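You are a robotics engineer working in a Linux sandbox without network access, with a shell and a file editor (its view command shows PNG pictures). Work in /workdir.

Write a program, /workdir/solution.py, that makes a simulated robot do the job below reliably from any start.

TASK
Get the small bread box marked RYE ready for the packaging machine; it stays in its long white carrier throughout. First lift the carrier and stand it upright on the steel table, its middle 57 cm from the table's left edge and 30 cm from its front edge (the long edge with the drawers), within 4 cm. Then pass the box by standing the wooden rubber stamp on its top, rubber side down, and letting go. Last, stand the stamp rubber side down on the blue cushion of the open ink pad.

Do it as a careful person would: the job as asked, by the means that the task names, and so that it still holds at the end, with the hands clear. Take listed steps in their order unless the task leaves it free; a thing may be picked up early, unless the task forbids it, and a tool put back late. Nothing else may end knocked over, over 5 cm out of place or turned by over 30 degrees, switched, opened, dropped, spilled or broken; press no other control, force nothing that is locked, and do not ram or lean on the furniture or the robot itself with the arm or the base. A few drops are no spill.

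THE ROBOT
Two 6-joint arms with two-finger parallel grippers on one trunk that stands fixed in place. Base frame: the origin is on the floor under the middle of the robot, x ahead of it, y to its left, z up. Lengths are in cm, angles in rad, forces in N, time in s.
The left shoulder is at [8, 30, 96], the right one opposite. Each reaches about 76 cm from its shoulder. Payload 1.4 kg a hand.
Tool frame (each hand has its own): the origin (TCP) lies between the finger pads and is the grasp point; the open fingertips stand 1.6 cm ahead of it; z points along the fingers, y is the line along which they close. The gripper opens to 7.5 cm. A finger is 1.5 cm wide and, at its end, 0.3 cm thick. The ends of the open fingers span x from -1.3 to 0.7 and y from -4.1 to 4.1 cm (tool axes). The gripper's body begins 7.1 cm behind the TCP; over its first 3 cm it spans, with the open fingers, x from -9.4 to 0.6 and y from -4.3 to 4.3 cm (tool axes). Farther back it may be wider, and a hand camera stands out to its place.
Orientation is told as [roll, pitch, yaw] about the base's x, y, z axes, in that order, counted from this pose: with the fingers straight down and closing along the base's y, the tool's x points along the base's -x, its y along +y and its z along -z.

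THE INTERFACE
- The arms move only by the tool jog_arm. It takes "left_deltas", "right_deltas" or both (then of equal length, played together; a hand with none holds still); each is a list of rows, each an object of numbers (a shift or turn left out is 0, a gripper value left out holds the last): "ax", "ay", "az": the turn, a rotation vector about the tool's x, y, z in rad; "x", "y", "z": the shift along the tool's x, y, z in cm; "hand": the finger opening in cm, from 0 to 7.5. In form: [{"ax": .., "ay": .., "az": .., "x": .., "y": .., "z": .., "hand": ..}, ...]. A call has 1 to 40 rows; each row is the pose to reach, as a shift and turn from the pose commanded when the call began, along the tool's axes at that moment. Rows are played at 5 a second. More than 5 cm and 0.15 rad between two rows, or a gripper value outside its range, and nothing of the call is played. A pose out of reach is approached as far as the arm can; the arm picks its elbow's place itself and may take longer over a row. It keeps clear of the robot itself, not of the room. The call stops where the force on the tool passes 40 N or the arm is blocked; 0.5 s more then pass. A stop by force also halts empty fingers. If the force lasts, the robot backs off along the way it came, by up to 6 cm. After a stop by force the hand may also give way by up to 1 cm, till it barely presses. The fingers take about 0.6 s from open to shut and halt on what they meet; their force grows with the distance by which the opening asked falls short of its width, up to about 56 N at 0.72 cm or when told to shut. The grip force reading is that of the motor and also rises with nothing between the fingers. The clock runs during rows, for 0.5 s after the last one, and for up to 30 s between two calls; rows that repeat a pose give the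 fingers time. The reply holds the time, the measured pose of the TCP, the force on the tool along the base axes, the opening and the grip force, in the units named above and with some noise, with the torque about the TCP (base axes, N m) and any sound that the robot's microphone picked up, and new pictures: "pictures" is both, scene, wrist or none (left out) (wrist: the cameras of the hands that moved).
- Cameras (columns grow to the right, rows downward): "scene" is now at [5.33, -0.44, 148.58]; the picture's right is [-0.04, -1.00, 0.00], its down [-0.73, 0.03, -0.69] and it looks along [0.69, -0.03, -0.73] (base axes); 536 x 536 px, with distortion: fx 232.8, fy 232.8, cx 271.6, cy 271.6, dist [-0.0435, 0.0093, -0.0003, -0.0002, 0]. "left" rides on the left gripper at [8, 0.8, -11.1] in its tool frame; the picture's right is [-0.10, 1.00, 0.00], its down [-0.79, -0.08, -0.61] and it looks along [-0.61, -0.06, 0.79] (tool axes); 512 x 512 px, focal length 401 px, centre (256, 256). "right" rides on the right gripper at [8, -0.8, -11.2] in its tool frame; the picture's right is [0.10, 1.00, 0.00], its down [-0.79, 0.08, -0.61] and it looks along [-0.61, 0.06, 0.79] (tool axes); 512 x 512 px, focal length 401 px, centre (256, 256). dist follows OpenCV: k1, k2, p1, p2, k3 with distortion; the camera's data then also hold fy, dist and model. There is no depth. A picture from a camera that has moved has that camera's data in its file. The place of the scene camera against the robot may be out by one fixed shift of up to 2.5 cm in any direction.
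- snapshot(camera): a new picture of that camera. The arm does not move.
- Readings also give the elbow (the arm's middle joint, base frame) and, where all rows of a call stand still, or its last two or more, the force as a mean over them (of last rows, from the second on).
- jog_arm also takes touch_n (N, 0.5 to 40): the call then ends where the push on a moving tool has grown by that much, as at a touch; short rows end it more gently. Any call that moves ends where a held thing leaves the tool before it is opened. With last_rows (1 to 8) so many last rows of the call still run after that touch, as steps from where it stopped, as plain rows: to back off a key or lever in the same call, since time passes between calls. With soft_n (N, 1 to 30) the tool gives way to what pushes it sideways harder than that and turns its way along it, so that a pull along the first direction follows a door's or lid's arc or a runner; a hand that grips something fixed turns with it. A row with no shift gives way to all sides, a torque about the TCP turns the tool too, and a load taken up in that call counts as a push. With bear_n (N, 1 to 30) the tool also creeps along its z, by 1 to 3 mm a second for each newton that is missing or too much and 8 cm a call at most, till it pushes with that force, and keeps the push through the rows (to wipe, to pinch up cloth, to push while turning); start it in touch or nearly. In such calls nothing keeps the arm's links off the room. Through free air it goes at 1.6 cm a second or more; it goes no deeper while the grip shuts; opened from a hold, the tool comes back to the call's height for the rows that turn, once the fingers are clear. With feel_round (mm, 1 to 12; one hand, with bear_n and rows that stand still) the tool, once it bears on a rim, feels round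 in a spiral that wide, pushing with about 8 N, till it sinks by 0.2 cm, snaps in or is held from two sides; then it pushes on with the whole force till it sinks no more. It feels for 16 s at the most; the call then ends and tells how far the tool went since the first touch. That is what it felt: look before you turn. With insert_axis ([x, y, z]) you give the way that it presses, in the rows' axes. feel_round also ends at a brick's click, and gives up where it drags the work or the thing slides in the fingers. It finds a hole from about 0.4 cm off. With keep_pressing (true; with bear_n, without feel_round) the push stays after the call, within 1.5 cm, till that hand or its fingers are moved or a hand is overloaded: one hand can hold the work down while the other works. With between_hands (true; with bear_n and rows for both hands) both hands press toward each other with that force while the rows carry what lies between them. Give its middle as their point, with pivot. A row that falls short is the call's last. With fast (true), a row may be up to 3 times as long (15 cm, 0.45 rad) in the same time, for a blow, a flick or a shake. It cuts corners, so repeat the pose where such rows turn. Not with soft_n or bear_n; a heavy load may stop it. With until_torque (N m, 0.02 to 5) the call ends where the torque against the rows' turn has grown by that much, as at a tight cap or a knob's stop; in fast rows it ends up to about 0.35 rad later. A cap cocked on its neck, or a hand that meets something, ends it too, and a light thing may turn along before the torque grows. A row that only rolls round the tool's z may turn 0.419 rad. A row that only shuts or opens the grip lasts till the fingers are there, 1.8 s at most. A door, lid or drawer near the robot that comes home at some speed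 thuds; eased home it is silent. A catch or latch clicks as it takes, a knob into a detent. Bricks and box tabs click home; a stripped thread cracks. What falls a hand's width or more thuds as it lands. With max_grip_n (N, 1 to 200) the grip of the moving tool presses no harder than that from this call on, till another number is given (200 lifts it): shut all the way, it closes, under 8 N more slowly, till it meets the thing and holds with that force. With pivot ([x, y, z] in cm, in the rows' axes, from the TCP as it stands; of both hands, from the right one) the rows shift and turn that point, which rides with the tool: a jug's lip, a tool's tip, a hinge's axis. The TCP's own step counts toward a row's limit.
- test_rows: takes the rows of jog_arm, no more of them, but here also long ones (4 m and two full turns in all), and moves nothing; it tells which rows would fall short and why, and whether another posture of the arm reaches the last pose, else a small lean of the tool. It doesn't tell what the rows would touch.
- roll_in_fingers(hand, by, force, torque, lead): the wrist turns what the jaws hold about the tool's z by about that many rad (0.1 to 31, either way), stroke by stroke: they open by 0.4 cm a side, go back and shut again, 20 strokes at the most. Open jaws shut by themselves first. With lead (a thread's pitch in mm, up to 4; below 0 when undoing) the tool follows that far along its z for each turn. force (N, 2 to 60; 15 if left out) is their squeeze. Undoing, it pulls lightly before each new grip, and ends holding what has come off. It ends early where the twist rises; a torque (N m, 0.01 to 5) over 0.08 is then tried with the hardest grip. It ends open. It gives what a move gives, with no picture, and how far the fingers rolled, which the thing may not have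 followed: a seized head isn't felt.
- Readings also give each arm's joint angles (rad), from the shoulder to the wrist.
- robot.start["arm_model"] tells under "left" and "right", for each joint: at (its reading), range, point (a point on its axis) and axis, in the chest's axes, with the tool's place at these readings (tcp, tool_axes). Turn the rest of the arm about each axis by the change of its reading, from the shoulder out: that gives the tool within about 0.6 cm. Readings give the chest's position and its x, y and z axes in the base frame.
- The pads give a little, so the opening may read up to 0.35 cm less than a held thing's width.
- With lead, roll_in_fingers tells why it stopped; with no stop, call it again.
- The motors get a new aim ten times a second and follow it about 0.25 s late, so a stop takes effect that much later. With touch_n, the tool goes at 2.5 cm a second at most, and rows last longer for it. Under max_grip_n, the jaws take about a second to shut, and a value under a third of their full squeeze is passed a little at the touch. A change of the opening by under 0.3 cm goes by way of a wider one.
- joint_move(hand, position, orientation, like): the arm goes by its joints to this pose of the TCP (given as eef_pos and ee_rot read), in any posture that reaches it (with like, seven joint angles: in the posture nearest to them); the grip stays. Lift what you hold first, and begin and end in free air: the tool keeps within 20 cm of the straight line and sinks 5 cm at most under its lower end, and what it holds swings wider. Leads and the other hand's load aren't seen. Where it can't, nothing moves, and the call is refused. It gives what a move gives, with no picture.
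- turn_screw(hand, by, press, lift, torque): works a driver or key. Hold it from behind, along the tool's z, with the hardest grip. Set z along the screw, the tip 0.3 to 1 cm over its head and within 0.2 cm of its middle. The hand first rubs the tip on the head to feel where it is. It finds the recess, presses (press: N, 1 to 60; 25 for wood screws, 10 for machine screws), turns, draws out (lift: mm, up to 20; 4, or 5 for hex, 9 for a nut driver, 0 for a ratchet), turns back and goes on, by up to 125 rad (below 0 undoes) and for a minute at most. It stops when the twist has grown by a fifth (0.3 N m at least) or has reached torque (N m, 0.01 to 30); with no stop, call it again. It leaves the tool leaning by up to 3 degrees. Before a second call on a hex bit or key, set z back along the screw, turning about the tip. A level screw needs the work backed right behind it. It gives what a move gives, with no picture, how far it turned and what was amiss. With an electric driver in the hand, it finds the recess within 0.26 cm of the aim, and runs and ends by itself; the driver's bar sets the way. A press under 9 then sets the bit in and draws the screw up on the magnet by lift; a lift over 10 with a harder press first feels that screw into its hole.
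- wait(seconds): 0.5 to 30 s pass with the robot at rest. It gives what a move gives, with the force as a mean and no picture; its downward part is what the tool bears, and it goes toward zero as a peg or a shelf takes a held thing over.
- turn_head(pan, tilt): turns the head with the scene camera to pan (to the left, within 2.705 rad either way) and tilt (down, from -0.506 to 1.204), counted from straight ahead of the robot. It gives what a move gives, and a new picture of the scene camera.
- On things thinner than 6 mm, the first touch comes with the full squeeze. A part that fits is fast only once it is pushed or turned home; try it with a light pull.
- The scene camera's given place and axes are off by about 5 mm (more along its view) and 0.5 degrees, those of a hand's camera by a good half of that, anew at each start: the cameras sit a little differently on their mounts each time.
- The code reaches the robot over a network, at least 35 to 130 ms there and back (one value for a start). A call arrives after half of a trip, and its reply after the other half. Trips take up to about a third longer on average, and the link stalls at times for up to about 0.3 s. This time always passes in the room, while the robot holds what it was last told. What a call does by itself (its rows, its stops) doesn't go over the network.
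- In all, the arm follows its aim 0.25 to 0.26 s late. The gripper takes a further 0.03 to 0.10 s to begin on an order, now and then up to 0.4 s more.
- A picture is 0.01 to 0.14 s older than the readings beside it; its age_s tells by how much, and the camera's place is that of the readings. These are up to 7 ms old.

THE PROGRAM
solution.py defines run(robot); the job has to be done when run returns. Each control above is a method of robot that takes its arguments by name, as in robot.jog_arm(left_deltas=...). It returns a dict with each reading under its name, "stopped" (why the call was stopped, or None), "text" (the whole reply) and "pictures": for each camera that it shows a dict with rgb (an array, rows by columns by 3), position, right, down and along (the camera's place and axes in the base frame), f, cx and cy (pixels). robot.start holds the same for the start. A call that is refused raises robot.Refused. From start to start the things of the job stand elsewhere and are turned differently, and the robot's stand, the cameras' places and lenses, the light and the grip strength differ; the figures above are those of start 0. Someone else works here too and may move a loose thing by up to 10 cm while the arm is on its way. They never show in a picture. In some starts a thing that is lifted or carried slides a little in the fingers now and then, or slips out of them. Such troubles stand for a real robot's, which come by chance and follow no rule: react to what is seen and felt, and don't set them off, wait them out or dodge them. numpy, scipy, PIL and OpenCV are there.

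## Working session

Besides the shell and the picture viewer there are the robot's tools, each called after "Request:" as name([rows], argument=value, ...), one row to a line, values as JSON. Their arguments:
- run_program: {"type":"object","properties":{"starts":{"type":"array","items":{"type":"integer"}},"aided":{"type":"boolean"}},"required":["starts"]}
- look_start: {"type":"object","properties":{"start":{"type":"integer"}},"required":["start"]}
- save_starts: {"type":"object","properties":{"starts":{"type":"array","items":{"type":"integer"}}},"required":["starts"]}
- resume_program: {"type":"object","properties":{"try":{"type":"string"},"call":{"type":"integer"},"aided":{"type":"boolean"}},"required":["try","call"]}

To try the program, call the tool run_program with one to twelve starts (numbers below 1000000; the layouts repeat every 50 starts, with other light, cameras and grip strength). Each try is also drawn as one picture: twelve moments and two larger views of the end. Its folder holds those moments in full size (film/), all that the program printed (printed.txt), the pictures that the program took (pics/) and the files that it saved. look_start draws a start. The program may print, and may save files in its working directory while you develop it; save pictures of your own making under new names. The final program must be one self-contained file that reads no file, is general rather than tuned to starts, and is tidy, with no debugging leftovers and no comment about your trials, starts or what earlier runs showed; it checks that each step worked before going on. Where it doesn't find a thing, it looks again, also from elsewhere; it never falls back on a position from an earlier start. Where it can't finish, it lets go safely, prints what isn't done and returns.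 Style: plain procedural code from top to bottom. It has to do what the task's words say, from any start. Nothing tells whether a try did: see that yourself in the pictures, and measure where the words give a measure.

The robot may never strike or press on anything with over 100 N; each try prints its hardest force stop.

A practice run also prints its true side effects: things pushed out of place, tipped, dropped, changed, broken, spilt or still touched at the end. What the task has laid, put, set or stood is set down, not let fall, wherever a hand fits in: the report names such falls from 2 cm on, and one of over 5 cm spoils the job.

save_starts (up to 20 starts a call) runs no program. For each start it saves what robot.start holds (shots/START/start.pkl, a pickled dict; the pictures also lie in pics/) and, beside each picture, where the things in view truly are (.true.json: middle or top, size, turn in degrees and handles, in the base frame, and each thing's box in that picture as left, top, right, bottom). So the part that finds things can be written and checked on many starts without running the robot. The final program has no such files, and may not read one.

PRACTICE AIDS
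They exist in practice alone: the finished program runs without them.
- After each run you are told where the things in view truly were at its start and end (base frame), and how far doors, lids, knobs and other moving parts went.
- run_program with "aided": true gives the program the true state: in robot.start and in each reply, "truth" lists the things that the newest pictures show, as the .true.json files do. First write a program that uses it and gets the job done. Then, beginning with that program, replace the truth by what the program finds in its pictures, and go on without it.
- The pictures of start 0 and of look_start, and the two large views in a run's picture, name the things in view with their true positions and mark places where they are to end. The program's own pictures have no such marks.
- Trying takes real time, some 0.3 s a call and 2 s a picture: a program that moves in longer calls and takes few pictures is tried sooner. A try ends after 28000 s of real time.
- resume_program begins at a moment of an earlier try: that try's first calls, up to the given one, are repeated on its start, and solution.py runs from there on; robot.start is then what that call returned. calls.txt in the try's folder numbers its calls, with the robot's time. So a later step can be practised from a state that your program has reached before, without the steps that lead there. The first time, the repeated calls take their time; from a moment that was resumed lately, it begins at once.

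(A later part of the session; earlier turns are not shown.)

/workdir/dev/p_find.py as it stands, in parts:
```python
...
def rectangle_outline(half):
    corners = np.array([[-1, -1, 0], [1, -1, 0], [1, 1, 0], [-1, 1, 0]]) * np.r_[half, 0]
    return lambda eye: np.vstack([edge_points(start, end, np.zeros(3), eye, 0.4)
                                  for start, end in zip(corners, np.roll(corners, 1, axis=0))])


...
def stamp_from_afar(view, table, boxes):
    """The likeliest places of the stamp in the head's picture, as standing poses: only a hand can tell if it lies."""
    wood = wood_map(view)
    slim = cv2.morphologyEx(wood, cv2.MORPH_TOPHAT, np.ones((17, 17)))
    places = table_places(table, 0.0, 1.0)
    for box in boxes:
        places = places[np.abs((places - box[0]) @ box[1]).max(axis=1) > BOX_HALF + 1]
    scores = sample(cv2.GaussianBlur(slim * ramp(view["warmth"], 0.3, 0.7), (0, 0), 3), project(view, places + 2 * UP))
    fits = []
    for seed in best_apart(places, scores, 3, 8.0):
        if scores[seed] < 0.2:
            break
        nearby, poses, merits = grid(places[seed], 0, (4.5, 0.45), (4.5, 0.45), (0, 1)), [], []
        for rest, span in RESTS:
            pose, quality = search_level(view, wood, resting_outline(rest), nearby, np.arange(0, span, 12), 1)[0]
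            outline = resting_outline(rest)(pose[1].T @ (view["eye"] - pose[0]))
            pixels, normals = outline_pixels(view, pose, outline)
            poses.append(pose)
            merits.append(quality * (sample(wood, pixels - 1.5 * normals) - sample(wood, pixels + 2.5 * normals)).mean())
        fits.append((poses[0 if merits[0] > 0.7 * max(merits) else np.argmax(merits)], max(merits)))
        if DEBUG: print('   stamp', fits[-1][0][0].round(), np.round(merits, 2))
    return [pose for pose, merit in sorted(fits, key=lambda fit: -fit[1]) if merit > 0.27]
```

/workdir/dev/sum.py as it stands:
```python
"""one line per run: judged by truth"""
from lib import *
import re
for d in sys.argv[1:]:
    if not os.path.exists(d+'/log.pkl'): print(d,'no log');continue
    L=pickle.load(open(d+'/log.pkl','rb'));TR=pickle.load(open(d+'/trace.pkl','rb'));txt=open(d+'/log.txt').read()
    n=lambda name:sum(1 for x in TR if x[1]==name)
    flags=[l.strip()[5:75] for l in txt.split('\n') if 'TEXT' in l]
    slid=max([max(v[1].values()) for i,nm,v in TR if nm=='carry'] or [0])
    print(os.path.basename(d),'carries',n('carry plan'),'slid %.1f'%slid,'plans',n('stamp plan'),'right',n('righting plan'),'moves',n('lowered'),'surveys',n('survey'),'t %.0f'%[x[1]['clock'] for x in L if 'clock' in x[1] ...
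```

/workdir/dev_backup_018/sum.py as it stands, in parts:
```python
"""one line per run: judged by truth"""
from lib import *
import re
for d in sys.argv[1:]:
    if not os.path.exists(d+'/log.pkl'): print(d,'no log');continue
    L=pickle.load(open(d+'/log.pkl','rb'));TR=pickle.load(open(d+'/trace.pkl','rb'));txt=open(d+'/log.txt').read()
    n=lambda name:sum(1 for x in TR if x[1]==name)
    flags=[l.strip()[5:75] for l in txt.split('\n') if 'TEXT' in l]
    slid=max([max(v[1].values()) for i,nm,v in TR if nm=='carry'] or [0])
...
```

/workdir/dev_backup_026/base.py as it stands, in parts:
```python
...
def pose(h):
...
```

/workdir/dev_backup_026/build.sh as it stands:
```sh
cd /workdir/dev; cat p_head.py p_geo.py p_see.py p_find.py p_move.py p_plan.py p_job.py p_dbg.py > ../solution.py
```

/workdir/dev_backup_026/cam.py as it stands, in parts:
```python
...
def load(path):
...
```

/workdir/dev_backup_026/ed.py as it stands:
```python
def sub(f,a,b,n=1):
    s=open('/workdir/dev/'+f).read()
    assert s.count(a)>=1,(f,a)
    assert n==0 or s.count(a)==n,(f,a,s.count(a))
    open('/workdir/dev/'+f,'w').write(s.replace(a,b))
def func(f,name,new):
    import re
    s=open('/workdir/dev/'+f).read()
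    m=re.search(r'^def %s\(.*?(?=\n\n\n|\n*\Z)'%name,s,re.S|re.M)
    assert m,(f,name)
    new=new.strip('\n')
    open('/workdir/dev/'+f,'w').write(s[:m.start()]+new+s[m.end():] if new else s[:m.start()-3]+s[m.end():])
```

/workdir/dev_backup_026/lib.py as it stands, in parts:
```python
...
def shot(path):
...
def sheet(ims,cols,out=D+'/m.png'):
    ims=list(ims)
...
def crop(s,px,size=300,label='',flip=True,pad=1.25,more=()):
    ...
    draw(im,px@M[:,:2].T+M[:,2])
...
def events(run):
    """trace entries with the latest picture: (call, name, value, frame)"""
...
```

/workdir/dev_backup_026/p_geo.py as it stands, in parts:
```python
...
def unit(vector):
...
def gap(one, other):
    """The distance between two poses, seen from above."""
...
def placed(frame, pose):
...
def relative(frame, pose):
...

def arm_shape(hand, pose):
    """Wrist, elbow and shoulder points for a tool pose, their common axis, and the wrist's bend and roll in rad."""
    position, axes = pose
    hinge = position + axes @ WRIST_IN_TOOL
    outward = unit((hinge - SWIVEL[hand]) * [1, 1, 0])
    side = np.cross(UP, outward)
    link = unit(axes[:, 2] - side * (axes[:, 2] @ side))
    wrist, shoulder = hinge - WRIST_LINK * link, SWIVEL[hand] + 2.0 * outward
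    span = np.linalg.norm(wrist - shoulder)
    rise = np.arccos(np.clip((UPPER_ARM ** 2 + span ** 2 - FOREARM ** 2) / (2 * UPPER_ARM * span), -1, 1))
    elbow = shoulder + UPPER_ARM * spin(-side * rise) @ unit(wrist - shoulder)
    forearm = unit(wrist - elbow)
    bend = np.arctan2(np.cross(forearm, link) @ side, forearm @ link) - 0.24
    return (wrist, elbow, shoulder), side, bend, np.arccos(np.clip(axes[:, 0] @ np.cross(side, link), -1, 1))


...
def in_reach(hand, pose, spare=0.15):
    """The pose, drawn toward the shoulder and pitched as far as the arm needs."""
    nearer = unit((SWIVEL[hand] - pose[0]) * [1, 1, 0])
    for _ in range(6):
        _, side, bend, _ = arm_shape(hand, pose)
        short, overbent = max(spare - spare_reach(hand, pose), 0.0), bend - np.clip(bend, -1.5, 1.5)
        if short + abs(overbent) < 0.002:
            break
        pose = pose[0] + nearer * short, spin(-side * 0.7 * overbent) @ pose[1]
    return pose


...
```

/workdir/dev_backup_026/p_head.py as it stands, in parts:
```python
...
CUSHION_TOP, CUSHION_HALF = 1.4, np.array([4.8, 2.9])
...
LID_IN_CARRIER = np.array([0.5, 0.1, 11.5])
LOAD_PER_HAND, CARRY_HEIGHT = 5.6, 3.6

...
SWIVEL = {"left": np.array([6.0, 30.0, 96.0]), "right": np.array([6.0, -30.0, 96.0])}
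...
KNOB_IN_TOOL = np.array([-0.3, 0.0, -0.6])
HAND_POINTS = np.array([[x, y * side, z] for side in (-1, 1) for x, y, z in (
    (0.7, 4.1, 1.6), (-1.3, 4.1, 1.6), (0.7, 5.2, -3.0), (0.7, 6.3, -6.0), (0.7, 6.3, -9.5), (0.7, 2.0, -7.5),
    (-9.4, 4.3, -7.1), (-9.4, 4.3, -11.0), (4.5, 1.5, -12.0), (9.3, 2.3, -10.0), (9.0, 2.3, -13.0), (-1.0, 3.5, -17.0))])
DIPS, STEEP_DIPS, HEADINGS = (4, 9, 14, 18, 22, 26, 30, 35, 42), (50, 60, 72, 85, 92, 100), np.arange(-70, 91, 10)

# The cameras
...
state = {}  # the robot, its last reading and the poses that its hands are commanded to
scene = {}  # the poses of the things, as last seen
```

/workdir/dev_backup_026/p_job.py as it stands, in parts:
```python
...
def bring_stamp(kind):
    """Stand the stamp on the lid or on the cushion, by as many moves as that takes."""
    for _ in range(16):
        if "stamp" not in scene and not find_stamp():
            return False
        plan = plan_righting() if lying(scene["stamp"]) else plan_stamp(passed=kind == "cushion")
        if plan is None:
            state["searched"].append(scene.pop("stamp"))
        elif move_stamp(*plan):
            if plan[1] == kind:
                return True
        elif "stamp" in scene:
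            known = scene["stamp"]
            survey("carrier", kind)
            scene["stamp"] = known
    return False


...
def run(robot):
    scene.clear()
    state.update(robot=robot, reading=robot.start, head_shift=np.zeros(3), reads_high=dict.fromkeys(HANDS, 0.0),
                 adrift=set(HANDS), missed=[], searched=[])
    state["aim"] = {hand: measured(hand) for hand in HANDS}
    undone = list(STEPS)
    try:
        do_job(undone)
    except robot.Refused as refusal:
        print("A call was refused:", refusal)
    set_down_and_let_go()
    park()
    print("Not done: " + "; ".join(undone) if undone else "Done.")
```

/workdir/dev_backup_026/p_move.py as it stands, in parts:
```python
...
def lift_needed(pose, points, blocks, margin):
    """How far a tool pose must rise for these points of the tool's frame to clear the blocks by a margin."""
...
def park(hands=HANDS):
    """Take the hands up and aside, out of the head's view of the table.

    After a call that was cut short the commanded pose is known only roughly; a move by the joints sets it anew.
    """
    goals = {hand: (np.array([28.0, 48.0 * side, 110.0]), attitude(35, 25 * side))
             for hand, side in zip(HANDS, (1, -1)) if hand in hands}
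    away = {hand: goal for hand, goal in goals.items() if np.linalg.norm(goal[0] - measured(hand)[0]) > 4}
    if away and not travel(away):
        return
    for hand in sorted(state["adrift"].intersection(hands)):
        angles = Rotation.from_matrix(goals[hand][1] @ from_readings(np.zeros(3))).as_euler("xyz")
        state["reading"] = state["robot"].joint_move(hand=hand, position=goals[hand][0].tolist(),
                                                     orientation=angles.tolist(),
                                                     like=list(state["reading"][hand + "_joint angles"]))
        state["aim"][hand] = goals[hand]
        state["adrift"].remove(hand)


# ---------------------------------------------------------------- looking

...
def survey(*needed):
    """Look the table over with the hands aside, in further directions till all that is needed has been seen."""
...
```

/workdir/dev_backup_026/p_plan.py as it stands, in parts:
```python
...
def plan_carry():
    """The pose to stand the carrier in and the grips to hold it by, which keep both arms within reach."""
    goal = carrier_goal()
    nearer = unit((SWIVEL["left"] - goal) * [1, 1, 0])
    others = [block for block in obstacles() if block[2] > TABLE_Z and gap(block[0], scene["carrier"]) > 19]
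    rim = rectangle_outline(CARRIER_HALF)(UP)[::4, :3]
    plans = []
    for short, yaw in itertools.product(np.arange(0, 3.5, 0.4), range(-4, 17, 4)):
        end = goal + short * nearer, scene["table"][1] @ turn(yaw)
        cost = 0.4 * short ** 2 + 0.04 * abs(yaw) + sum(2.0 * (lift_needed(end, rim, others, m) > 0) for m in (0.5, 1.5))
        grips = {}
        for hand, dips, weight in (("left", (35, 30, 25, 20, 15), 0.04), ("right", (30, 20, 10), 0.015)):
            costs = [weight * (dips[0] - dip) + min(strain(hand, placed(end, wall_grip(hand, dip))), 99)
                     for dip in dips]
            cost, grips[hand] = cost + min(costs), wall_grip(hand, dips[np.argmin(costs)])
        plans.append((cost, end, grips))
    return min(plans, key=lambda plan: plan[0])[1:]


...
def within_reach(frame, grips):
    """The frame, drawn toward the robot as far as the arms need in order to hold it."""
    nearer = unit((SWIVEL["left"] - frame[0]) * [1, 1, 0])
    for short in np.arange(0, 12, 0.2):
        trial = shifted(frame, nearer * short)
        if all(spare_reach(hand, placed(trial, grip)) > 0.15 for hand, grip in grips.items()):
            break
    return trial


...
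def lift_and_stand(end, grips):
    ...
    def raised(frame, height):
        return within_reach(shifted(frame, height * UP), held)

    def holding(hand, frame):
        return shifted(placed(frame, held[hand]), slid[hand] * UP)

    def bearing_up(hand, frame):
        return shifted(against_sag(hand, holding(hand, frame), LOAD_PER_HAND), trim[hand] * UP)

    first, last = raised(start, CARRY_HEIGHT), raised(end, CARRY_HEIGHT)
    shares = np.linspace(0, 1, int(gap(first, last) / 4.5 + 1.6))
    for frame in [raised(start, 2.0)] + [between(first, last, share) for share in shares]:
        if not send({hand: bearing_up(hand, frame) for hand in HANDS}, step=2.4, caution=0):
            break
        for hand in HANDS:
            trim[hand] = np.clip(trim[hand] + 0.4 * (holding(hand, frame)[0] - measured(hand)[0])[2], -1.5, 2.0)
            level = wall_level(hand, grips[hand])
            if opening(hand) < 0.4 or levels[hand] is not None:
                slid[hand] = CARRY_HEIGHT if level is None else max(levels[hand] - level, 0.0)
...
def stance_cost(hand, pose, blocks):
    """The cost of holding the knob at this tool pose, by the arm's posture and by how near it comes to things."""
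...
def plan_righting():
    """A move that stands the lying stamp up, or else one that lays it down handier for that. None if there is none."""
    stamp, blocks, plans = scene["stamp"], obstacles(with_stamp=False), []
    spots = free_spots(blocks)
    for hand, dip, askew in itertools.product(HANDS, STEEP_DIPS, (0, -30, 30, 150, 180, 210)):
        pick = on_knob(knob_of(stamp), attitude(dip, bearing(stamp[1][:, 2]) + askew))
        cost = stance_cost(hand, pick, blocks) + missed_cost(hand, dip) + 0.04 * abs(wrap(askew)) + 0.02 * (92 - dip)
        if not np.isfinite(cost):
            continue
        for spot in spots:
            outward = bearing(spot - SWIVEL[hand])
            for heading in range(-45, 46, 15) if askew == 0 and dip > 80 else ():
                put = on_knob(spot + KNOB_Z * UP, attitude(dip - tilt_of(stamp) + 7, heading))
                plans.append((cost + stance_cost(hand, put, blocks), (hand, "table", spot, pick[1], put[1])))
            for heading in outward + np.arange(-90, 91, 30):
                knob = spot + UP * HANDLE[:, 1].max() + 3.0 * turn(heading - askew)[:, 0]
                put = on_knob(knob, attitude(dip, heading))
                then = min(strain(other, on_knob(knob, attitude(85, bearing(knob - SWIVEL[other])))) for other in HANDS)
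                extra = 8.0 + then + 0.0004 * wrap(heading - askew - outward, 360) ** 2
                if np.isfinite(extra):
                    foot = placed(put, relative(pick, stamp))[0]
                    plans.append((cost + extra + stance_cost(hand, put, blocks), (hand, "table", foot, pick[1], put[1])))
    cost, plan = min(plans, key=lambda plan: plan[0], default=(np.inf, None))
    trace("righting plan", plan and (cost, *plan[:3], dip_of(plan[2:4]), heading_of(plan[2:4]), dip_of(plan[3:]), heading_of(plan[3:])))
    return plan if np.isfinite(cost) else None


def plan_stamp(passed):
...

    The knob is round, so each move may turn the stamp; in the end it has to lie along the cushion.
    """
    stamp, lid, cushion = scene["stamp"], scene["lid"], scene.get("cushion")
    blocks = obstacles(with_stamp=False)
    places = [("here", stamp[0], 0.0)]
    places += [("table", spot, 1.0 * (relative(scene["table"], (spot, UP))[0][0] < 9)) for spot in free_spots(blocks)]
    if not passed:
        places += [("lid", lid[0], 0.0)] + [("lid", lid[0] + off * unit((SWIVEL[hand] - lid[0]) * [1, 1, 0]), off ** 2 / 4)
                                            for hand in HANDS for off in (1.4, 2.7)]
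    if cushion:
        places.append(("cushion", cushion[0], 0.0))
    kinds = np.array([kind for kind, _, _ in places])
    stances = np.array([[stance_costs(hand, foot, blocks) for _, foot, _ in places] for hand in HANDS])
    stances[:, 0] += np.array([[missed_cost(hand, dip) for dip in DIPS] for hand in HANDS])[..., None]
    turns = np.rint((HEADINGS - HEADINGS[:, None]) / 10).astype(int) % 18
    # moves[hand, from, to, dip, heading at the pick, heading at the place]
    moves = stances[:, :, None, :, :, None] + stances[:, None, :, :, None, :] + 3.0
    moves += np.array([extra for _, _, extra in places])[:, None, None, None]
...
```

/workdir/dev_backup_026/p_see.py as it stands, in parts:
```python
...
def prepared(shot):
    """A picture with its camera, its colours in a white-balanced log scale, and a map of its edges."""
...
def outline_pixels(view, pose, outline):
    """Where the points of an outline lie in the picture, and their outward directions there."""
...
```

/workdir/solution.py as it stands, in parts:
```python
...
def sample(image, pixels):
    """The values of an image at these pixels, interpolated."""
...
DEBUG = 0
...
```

```bash
cd /workdir/dev; cat > t_cfar2.py <<'E'
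from lib import *
ims=[]
for run,k in (('../runs/020_start60',6),('../runs/026_start107',141),('../runs/021_start72',6),('../runs/017_start18',6)):
  for i,name,val,f in events(run):
    if name=='survey' and i==k:
        s=shot(f[2]);v=prepared(s);c=val['cushion'];t=f[4]['ink padT']
        px=outline_pixels(v,c,rectangle_outline(CUSHION_HALF)(c[1].T@(v['eye']-c[0])))[0]
        ims.append(crop(s,px,360,run[-12:],flip=False,pad=3))
sheet(ims,4)
E
python3 t_cfar2.py; grep '>> survey' ../runs/020_start60/log.txt | grep -o 'cushion: <[^>]*>'
```

```text
cushion: <63.2 18.3 87.4 y14 t0>
cushion: <62.8 20.7 87.4 y97 t0>
cushion: <62.8 20.7 87.4 y97 t0>
```

View /workdir/dev/m.png

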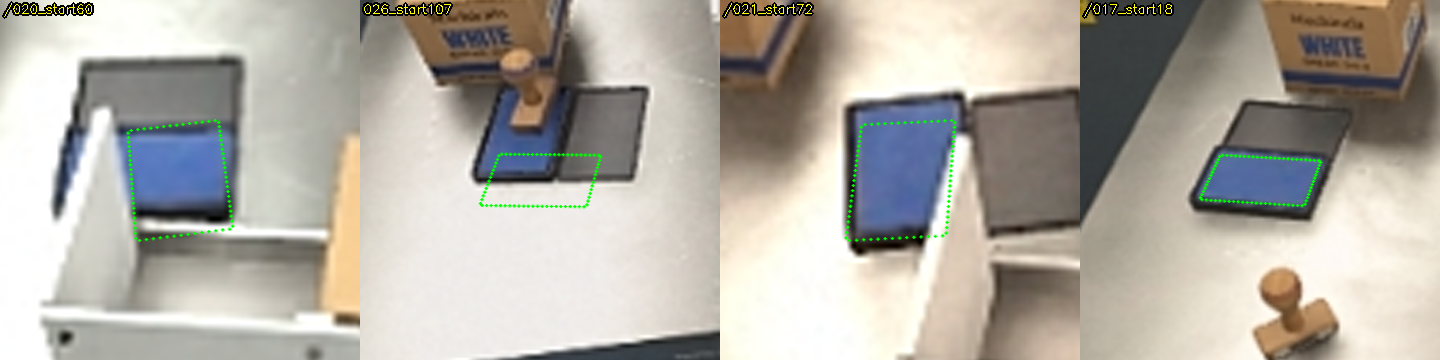

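```bash
cd /workdir/dev; python3 - <<'E'
from ed import *
sub('p_job.py','''            known = scene["stamp"]
            survey("carrier", kind)
            scene["stamp"] = known
''','''            known = dict(scene)
            survey("carrier", kind)
            scene["stamp"] = known["stamp"]
            if kind == "cushion" and max(gap(known[name], scene[kind]) for name in ("stamp", kind)) < 6:
                scene[kind] = known[kind]  # the stamp hides a part of it from the head
''')
sub('p_job.py','''    except robot.Refused as refusal:
        print("A call was refused:", refusal)
''','''    except (robot.Refused, ValueError, LookupError, cv2.error) as error:
        print("The job was broken off:", repr(error))
''')
sub('p_move.py','''        state["reading"] = state["robot"].joint_move(hand=hand, position=goals[hand][0].tolist(),
                                                     orientation=angles.tolist(),
                                                     like=list(state["reading"][hand + "_joint angles"]))
        state["aim"][hand] = goals[hand]
''','''        try:
            state["reading"] = state["robot"].joint_move(hand=hand, position=goals[hand][0].tolist(),
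                                                         orientation=angles.tolist(),
                                                         like=list(state["reading"][hand + "_joint angles"]))
        except state["robot"].Refused:
            continue
        state["aim"][hand] = goals[hand]
''')
sub('p_head.py','LOAD_PER_HAND, CARRY_HEIGHT = 5.6, 3.6','LOAD_PER_HAND = 5.6\nLIFT_HEIGHT, CARRY_HEIGHT = 6.0, 3.6  # at the outset, and where the arms are stretched')
sub('p_plan.py','''    first, last = raised(start, CARRY_HEIGHT), raised(end, CARRY_HEIGHT)
''','''    first = raised(start, np.interp(gap(start, end), (5, 14), (CARRY_HEIGHT, LIFT_HEIGHT)))
    last = raised(end, CARRY_HEIGHT)
''')
sub('p_head.py','''HAND_POINTS = np.array([[x, y * side, z] for side in (-1, 1) for x, y, z in (
    (0.7, 4.1, 1.6), (-1.3, 4.1, 1.6), (0.7, 5.2, -3.0), (0.7, 6.3, -6.0), (0.7, 6.3, -9.5), (0.7, 2.0, -7.5),
    (-9.4, 4.3, -7.1), (-9.4, 4.3, -11.0), (4.5, 1.5, -12.0), (9.3, 2.3, -10.0), (9.0, 2.3, -13.0), (-1.0, 3.5, -17.0))])
''','''HAND_POINTS = np.array([[x, y * side, z] for side in (-1, 1) for x, y, z in (
    (0.7, 4.1, 1.6), (-1.3, 4.1, 1.6), (0.7, 5.2, -3.0), (0.7, 6.3, -6.0),  # fingers
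    (0.7, 6.3, -9.5), (0.7, 2.0, -7.5), (-9.4, 4.3, -7.1), (-9.4, 4.3, -11.0), (-1.0, 3.5, -17.0),  # body
    (4.5, 1.5, -12.0), (9.3, 2.3, -10.0), (9.0, 2.3, -13.0))])  # camera
''')
sub('p_find.py','''            poses.append(pose)
            merits.append(quality * (sample(wood, pixels - 1.5 * normals) - sample(wood, pixels + 2.5 * normals)).mean())
''','''            contrast = sample(wood, pixels - 1.5 * normals) - sample(wood, pixels + 2.5 * normals)
            poses.append(pose)
            merits.append(quality * contrast.mean())
''')
sub('p_plan.py','''        cost = 0.4 * short ** 2 + 0.04 * abs(yaw) + sum(2.0 * (lift_needed(end, rim, others, m) > 0) for m in (0.5, 1.5))
''','''        crowded = sum(lift_needed(end, rim, others, margin) > 0 for margin in (0.5, 1.5))
        cost = 0.4 * short ** 2 + 0.04 * abs(yaw) + 2.0 * crowded
''')
sub('p_plan.py','''                    foot = placed(put, relative(pick, stamp))[0]
                    plans.append((cost + extra + stance_cost(hand, put, blocks), (hand, "table", foot, pick[1], put[1])))
''','''                    move = hand, "table", placed(put, relative(pick, stamp))[0], pick[1], put[1]
                    plans.append((cost + extra + stance_cost(hand, put, blocks), move))
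''')
sub('p_plan.py','''        places += [("lid", lid[0], 0.0)] + [("lid", lid[0] + off * unit((SWIVEL[hand] - lid[0]) * [1, 1, 0]), off ** 2 / 4)
                                            for hand in HANDS for off in (1.4, 2.7)]
''','''        places.append(("lid", lid[0], 0.0))
        places += [("lid", lid[0] + off * toward_arm(hand, lid[0]), off ** 2 / 4)
                   for hand in HANDS for off in (1.4, 2.7)]
''')
sub('p_plan.py','''    nearer = unit((SWIVEL["left"] - goal) * [1, 1, 0])
''','''    nearer = toward_arm("left", goal)
''')
sub('p_plan.py','''    nearer = unit((SWIVEL["left"] - frame[0]) * [1, 1, 0])
''','''    nearer = toward_arm("left", frame[0])
''')
sub('p_geo.py','''    nearer = unit((SWIVEL[hand] - pose[0]) * [1, 1, 0])
''','''    nearer = toward_arm(hand, pose[0])
''')
sub('p_geo.py','''    outward = unit((hinge - SWIVEL[hand]) * [1, 1, 0])
''','''    outward = -toward_arm(hand, hinge)
''')
sub('p_geo.py','''def arm_shape(hand, pose):''','''def toward_arm(hand, point):
    """The level direction from a point to the axis that this hand's arm swivels about."""
    return unit((SWIVEL[hand] - point) * [1, 1, 0])


def arm_shape(hand, pose):''')
E
cat > final.py <<'E'
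"""final.py [out]: the parts without their debugging lines"""
import re,sys,ast
src=''.join(open('/workdir/dev/%s.py'%p).read() for p in 'p_head p_geo p_see p_find p_move p_plan p_job'.split())
src=''.join(l for l in src.splitlines(True) if not re.match(r'\s*(if DEBUG:|trace\()',l))
assert 'DEBUG' not in src and 'trace' not in src
tree=ast.parse(src)
for n,l in enumerate(src.splitlines(),1):
    if len(l)>120: print('long',n,len(l))
names=[n.id for n in ast.walk(tree) if isinstance(n,ast.Name) and isinstance(n.ctx,ast.Load)]
for node in tree.body:
    defs=[node.name] if isinstance(node,ast.FunctionDef) else [n.id for n in ast.walk(node) if isinstance(n,ast.Name) and isinstance(n.ctx,ast.Store)] if isinstance(node,ast.Assign) else []
    for d in defs:
        if d not in names and d!='run': print('unused',d)
    if isinstance(node,ast.FunctionDef):
        loc={n.id for n in ast.walk(node) if isinstance(n,ast.Name) and isinstance(n.ctx,ast.Store)}|{a.arg for n in ast.walk(node) if isinstance(n,ast.arguments) for a in n.args}
        use={n.id for n in ast.walk(node) if isinstance(n,ast.Name) and isinstance(n.ctx,ast.Load)}
        if loc-use-{'_'}: print('unused local',node.name,loc-use-{'_'})
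open(sys.argv[1] if len(sys.argv)>1 else '/workdir/solution.py','w').write(src);print(len(src.splitlines()),'lines')
E
python3 final.py /tmp/final.py; bash build.sh
```

```text
1471 lines
```

Request:
run_program(starts=[109,110,111,112,114,115,116,117,118,120,151,169], aided=true)

```text
start 109: the program ran to its end; ended at 197 s after 115 calls; force stops 0; side effects: none; picture: runs/027_start109/film.png
truly, at the start (base frame, cm): walled loaf carrier middle [44.8, -5.1, 92.9], turned 0.0 degrees; buffer table top [75.0, -19.0, 86.0], turned -90.0 degrees; rubber stamp middle [40.9, 24.4, 89.9], turned -150.0 degrees; small rye bread box middle [45.3, -5.0, 92.0], turned -90.0 degrees; ink pad top [60.5, 26.1, 87.4], turned 97.0 degrees; supply drawer middle [52.5, -54.0, 74.3], slid to 0.0 (shut 0.0, open 36.0); ink pad middle [56.9, 25.7, 86.8], turned 97.0 degrees; tool drawer middle [52.5, 16.0, 74.3], slid to 0.0 (shut 0.0, open 36.0); bread block middle [75.0, -40.0, 91.9]; writing pad middle [75.0, -60.0, 86.4], turned -94.0 degrees; small white bread box middle [72.3, 36.0, 91.5], turned -92.0 degrees
truly, at the end (base frame, cm): walled loaf carrier middle [65.6, -4.9, 92.9], turned 1.0 degrees; buffer table top [75.0, -19.0, 86.0], turned -90.0 degrees; rubber stamp middle [59.9, 26.4, 91.3], turned -84.0 degrees; small rye bread box middle [66.1, -4.7, 92.0], turned -89.0 degrees; ink pad top [60.5, 26.1, 87.4], turned 97.0 degrees; supply drawer middle [52.5, -54.0, 74.3], slid to 0.0 (shut 0.0, open 36.0); ink pad middle [56.9, 25.7, 86.8], turned 97.0 degrees
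truly, parts that move: supply drawer slides from 0 (shut) to 360 (open) mm: 0 at the start, 0 to 0 on the way, 0 at the end; tool drawer slides from 0 (shut) to 360 (open) mm: 0 at the start, 0 to 0 on the way, 0 at the end; feed pusher slides from 0 (shut) to 1280 (open) mm: 0 at the start, 0 to 0 on the way, 0 at the end
Done.

start 110: the program ran to its end; ended at 194 s after 116 calls; force stops 0; side effects: none; picture: runs/027_start110/film.png
truly, at the start (base frame, cm): walled loaf carrier middle [49.5, 1.1, 92.9], turned 0.0 degrees; buffer table top [75.0, -24.0, 86.0], turned -90.0 degrees; rubber stamp middle [40.5, 29.9, 89.9], turned -14.0 degrees; small rye bread box middle [50.0, 1.2, 92.0], turned -90.0 degrees; ink pad top [62.7, 20.3, 87.4], turned -84.0 degrees; ink pad middle [66.3, 20.7, 86.8], turned -84.0 degrees; tool drawer middle [52.5, 11.0, 74.3], slid to 0.0 (shut 0.0, open 36.0); supply drawer middle [52.5, -59.0, 74.3], slid to 0.0 (shut 0.0, open 36.0); bread block middle [75.0, -45.0, 91.9]; small white bread box middle [77.0, 42.2, 91.5], turned -92.0 degrees
truly, at the end (base frame, cm): walled loaf carrier middle [66.2, -10.7, 92.9], turned -4.0 degrees; buffer table top [75.0, -24.0, 86.0], turned -90.0 degrees; rubber stamp middle [61.6, 20.9, 91.3], turned -83.0 degrees; small rye bread box middle [66.7, -10.6, 92.0], turned -94.0 degrees; ink pad top [62.7, 20.3, 87.4], turned -84.0 degrees; supply drawer middle [52.5, -59.0, 74.3], slid to 0.0 (shut 0.0, open 36.0)
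truly, parts that move: tool drawer slides from 0 (shut) to 360 (open) mm: 0 at the start, 0 to 0 on the way, 0 at the end; supply drawer slides from 0 (shut) to 360 (open) mm: 0 at the start, 0 to 0 on the way, 0 at the end; feed pusher slides from 0 (shut) to 1280 (open) mm: 0 at the start, 0 to 0 on the way, 0 at the end
Done.

start 111: the program ran to its end; ended at 236 s after 143 calls; force stops 0; side effects: none; picture: runs/027_start111/film.png
truly, at the start (base frame, cm): walled loaf carrier middle [41.9, -10.1, 92.9], turned 0.0 degrees; buffer table top [75.0, -24.0, 86.0], turned -90.0 degrees; rubber stamp middle [40.5, 21.2, 89.9], turned -164.0 degrees; small rye bread box middle [42.4, -10.0, 92.0], turned -90.0 degrees; ink pad top [49.8, 21.0, 87.4], turned -90.0 degrees; ink pad middle [53.4, 21.0, 86.8], turned -90.0 degrees; tool drawer middle [52.5, 11.0, 74.3], slid to 0.0 (shut 0.0, open 36.0); supply drawer middle [52.5, -59.0, 74.3], slid to 0.0 (shut 0.0, open 36.0); small white bread box middle [69.4, 31.0, 91.5], turned -92.0 degrees; bread block middle [75.0, -45.0, 91.9]; writing pad middle [75.0, -65.0, 86.4], turned -94.0 degrees
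truly, at the end (base frame, cm): walled loaf carrier middle [65.9, -9.6, 92.9], turned 0.0 degrees; buffer table top [75.0, -24.0, 86.0], turned -90.0 degrees; rubber stamp middle [48.7, 20.4, 91.3], turned -92.0 degrees; small rye bread box middle [66.4, -9.5, 92.0], turned -90.0 degrees; ink pad top [49.8, 21.0, 87.4], turned -90.0 degrees; ink pad middle [53.4, 21.0, 86.8], turned -90.0 degrees; supply drawer middle [52.5, -59.0, 74.3], slid to 0.0 (shut 0.0, open 36.0)
truly, parts that move: tool drawer slides from 0 (shut) to 360 (open) mm: 0 at the start, 0 to 0 on the way, 0 at the end; supply drawer slides from 0 (shut) to 360 (open) mm: 0 at the start, 0 to 0 on the way, 0 at the end; feed pusher slides from 0 (shut) to 1280 (open) mm: 0 at the start, 0 to 0 on the way, 0 at the end
Done.

start 112: the program ran to its end; ended at 370 s after 239 calls; force stops 0; side effects: none; picture: runs/027_start112/film.png
truly, at the start (base frame, cm): walled loaf carrier middle [49.5, 0.7, 92.9], turned 0.0 degrees; buffer table top [75.0, -24.0, 86.0], turned -90.0 degrees; rubber stamp middle [47.4, 37.5, 89.9], turned -170.0 degrees; small rye bread box middle [50.0, 0.8, 92.0], turned -90.0 degrees; ink pad top [58.8, 26.9, 87.4], turned -3.0 degrees; ink pad middle [59.0, 30.5, 86.8], turned -3.0 degrees; tool drawer middle [52.5, 11.0, 74.3], slid to 0.0 (shut 0.0, open 36.0); supply drawer middle [52.5, -59.0, 74.3], slid to 0.0 (shut 0.0, open 36.0); bread block middle [75.0, -45.0, 91.9]; small white bread box middle [77.0, 41.8, 91.5], turned -92.0 degrees
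truly, at the end (base frame, cm): walled loaf carrier middle [65.8, -9.2, 92.9], turned -1.0 degrees; buffer table top [75.0, -24.0, 86.0], turned -90.0 degrees; rubber stamp middle [57.5, 27.2, 91.3], turned 176.0 degrees; small rye bread box middle [66.3, -9.0, 92.0], turned -91.0 degrees; ink pad top [58.8, 26.9, 87.4], turned -3.0 degrees; supply drawer middle [52.5, -59.0, 74.3], slid to 0.0 (shut 0.0, open 36.0)
truly, parts that move: tool drawer slides from 0 (shut) to 360 (open) mm: 0 at the start, 0 to 0 on the way, 0 at the end; supply drawer slides from 0 (shut) to 360 (open) mm: 0 at the start, 0 to 0 on the way, 0 at the end; feed pusher slides from 0 (shut) to 1280 (open) mm: 0 at the start, 0 to 0 on the way, 0 at the end
Done.

start 114: the program ran to its end; ended at 195 s after 111 calls; force stops 0; side effects: none; picture: runs/027_start114/film.png
truly, at the start (base frame, cm): walled loaf carrier middle [54.5, -11.8, 92.9], turned 0.0 degrees; buffer table top [80.0, -29.0, 86.0], turned -90.0 degrees; rubber stamp middle [47.7, 12.4, 89.9], turned -29.0 degrees; small rye bread box middle [55.0, -11.7, 92.0], turned -90.0 degrees; ink pad top [63.7, 15.2, 87.4], turned 87.0 degrees; ink pad middle [60.1, 15.4, 86.8], turned 87.0 degrees; tool drawer middle [57.5, 6.0, 74.3], slid to 0.0 (shut 0.0, open 36.0); small white bread box middle [82.0, 29.3, 91.5], turned -92.0 degrees
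truly, at the end (base frame, cm): walled loaf carrier middle [70.9, -15.0, 92.9], turned 1.0 degrees; buffer table top [80.0, -29.0, 86.0], turned -90.0 degrees; rubber stamp middle [63.4, 14.8, 91.3], turned 86.0 degrees; small rye bread box middle [71.4, -14.8, 92.0], turned -89.0 degrees; ink pad top [63.7, 15.2, 87.4], turned 87.0 degrees
truly, parts that move: tool drawer slides from 0 (shut) to 360 (open) mm: 0 at the start, 0 to 0 on the way, 0 at the end; supply drawer slides from 0 (shut) to 360 (open) mm: 0 at the start, 0 to 0 on the way, 0 at the end; feed pusher slides from 0 (shut) to 1280 (open) mm: 0 at the start, 0 to 0 on the way, 0 at the end
Done.

start 115: the program ran to its end; ended at 196 s after 114 calls; force stops 0; side effects: none; picture: runs/027_start115/film.png
truly, at the start (base frame, cm): walled loaf carrier middle [49.5, -5.1, 92.9], turned 0.0 degrees; buffer table top [75.0, -29.0, 86.0], turned -90.0 degrees; rubber stamp middle [41.1, 27.0, 89.9], turned -145.0 degrees; small rye bread box middle [50.0, -5.0, 92.0], turned -90.0 degrees; ink pad top [58.3, 37.1, 87.4], turned -151.0 degrees; ink pad middle [60.1, 33.9, 86.8], turned -151.0 degrees; tool drawer middle [52.5, 6.0, 74.3], slid to 0.0 (shut 0.0, open 36.0); supply drawer middle [52.5, -64.0, 74.3], slid to 0.0 (shut 0.0, open 36.0)
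truly, at the end (base frame, cm): walled loaf carrier middle [65.9, -14.4, 92.9], turned 2.0 degrees; buffer table top [75.0, -29.0, 86.0], turned -90.0 degrees; rubber stamp middle [57.1, 37.3, 91.3], turned -154.0 degrees; small rye bread box middle [66.4, -14.2, 92.0], turned -88.0 degrees; ink pad top [58.3, 37.1, 87.4], turned -151.0 degrees; ink pad middle [60.1, 33.9, 86.8], turned -151.0 degrees
truly, parts that move: tool drawer slides from 0 (shut) to 360 (open) mm: 0 at the start, 0 to 0 on the way, 0 at the end; supply drawer slides from 0 (shut) to 360 (open) mm: 0 at the start, 0 to 0 on the way, 0 at the end; feed pusher slides from 0 (shut) to 1280 (open) mm: 0 at the start, 0 to 0 on the way, 0 at the end; tunnel guard lid turns from 0 (shut) to 195 (open) degrees: -0 at the start, -0 to -0 on the way, -0 at the end
Done.

start 116: the program ran to its end; ended at 172 s after 100 calls; force stops 0; side effects: none; picture: runs/027_start116/film.png
truly, at the start (base frame, cm): walled loaf carrier middle [46.9, -15.1, 92.9], turned 0.0 degrees; buffer table top [80.0, -29.0, 86.0], turned -90.0 degrees; rubber stamp middle [43.8, 12.6, 89.9], turned 86.0 degrees; small rye bread box middle [47.4, -15.0, 92.0], turned -90.0 degrees; ink pad top [54.8, 16.0, 87.4], turned -90.0 degrees; ink pad middle [58.4, 16.0, 86.8], turned -90.0 degrees; tool drawer middle [57.5, 6.0, 74.3], slid to 0.0 (shut 0.0, open 36.0); small white bread box middle [74.4, 26.0, 91.5], turned -92.0 degrees
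truly, at the end (base frame, cm): walled loaf carrier middle [70.9, -14.7, 92.9], turned 0.0 degrees; buffer table top [80.0, -29.0, 86.0], turned -90.0 degrees; rubber stamp middle [53.8, 14.9, 91.3], turned 87.0 degrees; small rye bread box middle [71.3, -14.5, 92.0], turned -90.0 degrees; ink pad top [54.8, 16.0, 87.4], turned -90.0 degrees
truly, parts that move: tool drawer slides from 0 (shut) to 360 (open) mm: 0 at the start, 0 to 0 on the way, 0 at the end; supply drawer slides from 0 (shut) to 360 (open) mm: 0 at the start, 0 to 0 on the way, 0 at the end; feed pusher slides from 0 (shut) to 1280 (open) mm: 0 at the start, 0 to 0 on the way, 0 at the end
Done.

start 117: the program ran to its end; ended at 277 s after 163 calls; force stops 0; side effects: none; picture: runs/027_start117/film.png
truly, at the start (base frame, cm): walled loaf carrier middle [54.5, -8.6, 92.9], turned 0.0 degrees; buffer table top [80.0, -29.0, 86.0], turned -90.0 degrees; rubber stamp middle [47.8, 29.6, 89.9], turned 83.0 degrees; small rye bread box middle [55.0, -8.5, 92.0], turned -90.0 degrees; ink pad top [62.0, 26.2, 87.4], turned -11.0 degrees; ink pad middle [62.7, 29.8, 86.8], turned -11.0 degrees; tool drawer middle [57.5, 6.0, 74.3], slid to 0.0 (shut 0.0, open 36.0); small white bread box middle [82.0, 32.5, 91.5], turned -92.0 degrees
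truly, at the end (base frame, cm): walled loaf carrier middle [70.8, -15.0, 92.9], turned 0.0 degrees; buffer table top [80.0, -29.0, 86.0], turned -90.0 degrees; rubber stamp middle [60.4, 25.8, 91.3], turned 168.0 degrees; small rye bread box middle [71.2, -14.9, 92.0], turned -90.0 degrees; ink pad top [62.0, 26.2, 87.4], turned -11.0 degrees
truly, parts that move: tool drawer slides from 0 (shut) to 360 (open) mm: 0 at the start, 0 to 0 on the way, 0 at the end; supply drawer slides from 0 (shut) to 360 (open) mm: 0 at the start, 0 to 0 on the way, 0 at the end; feed pusher slides from 0 (shut) to 1280 (open) mm: 0 at the start, 0 to 0 on the way, 0 at the end
Done.

start 118: the program ran to its end; ended at 200 s after 110 calls; force stops 0; side effects: none; picture: runs/027_start118/film.png
truly, at the start (base frame, cm): walled loaf carrier middle [54.5, -13.9, 92.9], turned 0.0 degrees; buffer table top [80.0, -24.0, 86.0], turned -90.0 degrees; rubber stamp middle [47.0, 24.4, 89.9], turned -53.0 degrees; small rye bread box middle [55.0, -13.8, 92.0], turned -90.0 degrees; ink pad top [63.0, 31.8, 87.4], turned -93.0 degrees; ink pad middle [66.6, 31.6, 86.8], turned -93.0 degrees; tool drawer middle [57.5, 11.0, 74.3], slid to 0.0 (shut 0.0, open 36.0); supply drawer middle [57.5, -59.0, 74.3], slid to 0.0 (shut 0.0, open 36.0)
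truly, at the end (base frame, cm): walled loaf carrier middle [70.4, -10.4, 92.9], turned 2.0 degrees; buffer table top [80.0, -24.0, 86.0], turned -90.0 degrees; rubber stamp middle [62.1, 31.8, 91.3], turned -94.0 degrees; small rye bread box middle [70.9, -10.2, 92.0], turned -88.0 degrees; ink pad top [63.0, 31.8, 87.4], turned -93.0 degrees
truly, parts that move: tool drawer slides from 0 (shut) to 360 (open) mm: 0 at the start, 0 to 0 on the way, 0 at the end; supply drawer slides from 0 (shut) to 360 (open) mm: 0 at the start, 0 to 0 on the way, 0 at the end; feed pusher slides from 0 (shut) to 1280 (open) mm: 0 at the start, 0 to 0 on the way, 0 at the end
Done.

start 120: the program ran to its end; ended at 235 s after 138 calls; force stops 0; side effects: none; picture: runs/027_start120/film.png
truly, at the start (base frame, cm): walled loaf carrier middle [49.5, -0.8, 92.9], turned 0.0 degrees; buffer table top [75.0, -19.0, 86.0], turned -90.0 degrees; rubber stamp middle [45.6, 28.6, 89.9], turned 54.0 degrees; small rye bread box middle [50.0, -0.7, 92.0], turned -90.0 degrees; ink pad middle [57.7, 38.9, 86.8], turned 23.0 degrees; tool drawer middle [52.5, 16.0, 74.3], slid to 0.0 (shut 0.0, open 36.0); supply drawer middle [52.5, -54.0, 74.3], slid to 0.0 (shut 0.0, open 36.0); bread block middle [75.0, -40.0, 91.9]; small white bread box middle [77.0, 40.3, 91.5], turned -92.0 degrees
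truly, at the end (base frame, cm): walled loaf carrier middle [65.7, -5.1, 92.9], turned -1.0 degrees; buffer table top [75.0, -19.0, 86.0], turned -90.0 degrees; rubber stamp middle [57.9, 35.9, 91.3], turned 19.0 degrees; small rye bread box middle [66.2, -4.9, 92.0], turned -91.0 degrees; ink pad top [59.1, 35.6, 87.4], turned 23.0 degrees; ink pad middle [57.7, 38.9, 86.8], turned 23.0 degrees; supply drawer middle [52.5, -54.0, 74.3], slid to 0.0 (shut 0.0, open 36.0)
truly, parts that move: tool drawer slides from 0 (shut) to 360 (open) mm: 0 at the start, 0 to 0 on the way, 0 at the end; supply drawer slides from 0 (shut) to 360 (open) mm: 0 at the start, 0 to 0 on the way, 0 at the end; feed pusher slides from 0 (shut) to 1280 (open) mm: 0 at the start, 0 to 0 on the way, 0 at the end
Done.

start 151: the program ran to its end; ended at 305 s after 158 calls; force stops 0; side effects: none; picture: runs/027_start151/film.png
truly, at the start (base frame, cm): walled loaf carrier middle [58.2, -15.1, 92.9], turned 0.0 degrees; buffer table top [90.0, -29.0, 86.0], turned -90.0 degrees; rubber stamp middle [55.0, 20.2, 89.9], turned -166.0 degrees; small rye bread box middle [58.7, -15.0, 92.0], turned -90.0 degrees; ink pad top [72.4, 24.5, 87.4], turned 176.0 degrees; ink pad middle [72.2, 20.9, 86.8], turned 176.0 degrees; tool drawer middle [67.5, 6.0, 74.3], slid to 0.0 (shut 0.0, open 36.0)
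truly, at the end (base frame, cm): walled loaf carrier middle [77.8, -14.1, 92.9], turned 9.0 degrees; buffer table top [90.0, -29.0, 86.0], turned -90.0 degrees; rubber stamp middle [71.4, 24.5, 91.3], turned 174.0 degrees; small rye bread box middle [78.2, -13.9, 92.0], turned -81.0 degrees; ink pad top [72.4, 24.5, 87.4], turned 176.0 degrees
truly, parts that move: tool drawer slides from 0 (shut) to 360 (open) mm: 0 at the start, 0 to 0 on the way, 0 at the end; supply drawer slides from 0 (shut) to 360 (open) mm: 0 at the start, 0 to 0 on the way, 0 at the end; feed pusher slides from 0 (shut) to 1280 (open) mm: 0 at the start, 0 to 0 on the way, 0 at the end
Done.

start 169: the program ran to its end; ended at 202 s after 117 calls; force stops 0; side effects: none; picture: runs/027_start169/film.png
truly, at the start (base frame, cm): walled loaf carrier middle [51.9, -20.1, 92.9], turned 0.0 degrees; buffer table top [85.0, -34.0, 86.0], turned -90.0 degrees; rubber stamp middle [50.4, 15.5, 89.9], turned -56.0 degrees; small rye bread box middle [52.4, -20.0, 92.0], turned -90.0 degrees; ink pad top [59.8, 11.0, 87.4], turned -90.0 degrees; ink pad middle [63.4, 11.0, 86.8], turned -90.0 degrees; tool drawer middle [62.5, 1.0, 74.3], slid to 0.0 (shut 0.0, open 36.0); small white bread box middle [79.4, 21.0, 91.5], turned -92.0 degrees
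truly, at the end (base frame, cm): walled loaf carrier middle [74.1, -17.8, 92.9], turned 5.0 degrees; buffer table top [85.0, -34.0, 86.0], turned -90.0 degrees; rubber stamp middle [58.5, 10.6, 91.3], turned -89.0 degrees; small rye bread box middle [74.6, -17.7, 92.0], turned -85.0 degrees; ink pad top [59.8, 11.0, 87.4], turned -90.0 degrees
truly, parts that move: tool drawer slides from 0 (shut) to 360 (open) mm: 0 at the start, 0 to 0 on the way, 0 at the end; supply drawer slides from 0 (shut) to 360 (open) mm: 0 at the start, 0 to 0 on the way, 0 at the end; feed pusher slides from 0 (shut) to 1280 (open) mm: 0 at the start, 0 to 0 on the way, 0 at the end
Done.
```

```bash
cd /workdir/dev; python3 sum.py ../runs/027_* | cut -c1-200; cat > t_lift.py <<'E'
import pickle,sys,numpy as np
for d in sys.argv[1:]:
    L=pickle.load(open(d+'/log.pkl','rb'));z=[];tl=[];onlid=None;box=None;rel=[]
    for name,r,*_ in L:
        T={t['name']:t for t in r.get('truth',[]) if 'centre' in t}
        if 'walled loaf carrier' in T: z.append(T['walled loaf carrier']['centre'][2]-92.9); tl.append(T['walled loaf carrier'].get('tilt',0))
        box=T.get('small rye bread box',box)
        s=T.get('rubber stamp')
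        if s and box and abs(s['centre'][2]-101.4)<.15 and min(r.get('left_gripper_width',0),r.get('right_gripper_width',0))>7: onlid=(np.array(s['centre'])-box['centre']).round(1),s.get('tilt')
    print(d[-12:],'lift %.1f tilt %s'%(max(z),max(tl)),'on lid',onlid)
E
python3 t_lift.py ../runs/027_*
```

```text
027_start109 carries 1 slid 0.4 plans 3 right 0 moves 3 surveys 4 t 197 [] 
027_start110 carries 1 slid 0.0 plans 3 right 0 moves 3 surveys 4 t 194 [] 
027_start111 carries 3 slid 3.6 plans 2 right 0 moves 2 surveys 6 t 236 ['stopped in row 5 (right hand): the held thing left the tool; the comma', 'stopped in row 1 (right hand): the held thing left t
027_start112 carries 5 slid 3.6 plans 4 right 0 moves 4 surveys 8 t 370 ['stopped in row 2 (left hand): the held thing left the tool; the comman', 'stopped in row 1 (left hand): the held thing left th
027_start114 carries 1 slid 0.0 plans 3 right 0 moves 3 surveys 4 t 194 [] 
027_start115 carries 1 slid 0.5 plans 3 right 0 moves 3 surveys 4 t 196 [] 
027_start116 carries 1 slid 0.5 plans 2 right 0 moves 2 surveys 4 t 172 [] 
027_start117 carries 2 slid 3.6 plans 4 right 0 moves 4 surveys 5 t 277 ['stopped in row 1 (left hand): the held thing left the tool; the comman'] 
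027_start118 carries 1 slid 0.0 plans 3 right 0 moves 3 surveys 4 t 200 [] 
027_start120 carries 1 slid 0.0 plans 4 right 0 moves 4 surveys 4 t 235 [] 
027_start151 carries 3 slid 5.4 plans 3 right 0 moves 3 surveys 6 t 305 [] 
027_start169 carries 1 slid 0.9 plans 3 right 0 moves 3 surveys 4 t 202 [] 
027_start109 lift 5.5 tilt 1 on lid (array([-1. , -0.3,  9.4]), 0)
027_start110 lift 5.9 tilt 1 on lid (array([-0.8,  0.2,  9.4]), 0)
027_start111 lift 5.4 tilt 6 on lid (array([-1.6,  0.5,  9.4]), 0)
027_start112 lift 5.4 tilt 6 on lid (array([-0.7, -1.5,  9.4]), 0)
027_start114 lift 5.9 tilt 1 on lid (array([-1.2,  0. ,  9.4]), 0)
027_start115 lift 5.8 tilt 1 on lid (array([-0.8,  1. ,  9.4]), 0)
027_start116 lift 5.7 tilt 1 on lid (array([-1.3,  0.5,  9.4]), 0)
027_start117 lift 5.8 tilt 4 on lid (array([-1.3,  0.1,  9.4]), 0)
027_start118 lift 6.0 tilt 1 on lid (array([-0.9,  0.1,  9.4]), 0)
027_start120 lift 5.7 tilt 1 on lid (array([-1.4, -0.2,  9.4]), 0)
027_start151 lift 6.4 tilt 1 on lid (array([-2.4,  1. ,  9.4]), 0)
027_start169 lift 5.6 tilt 1 on lid (array([-2.7, -0.1,  9.4]), 0)
```

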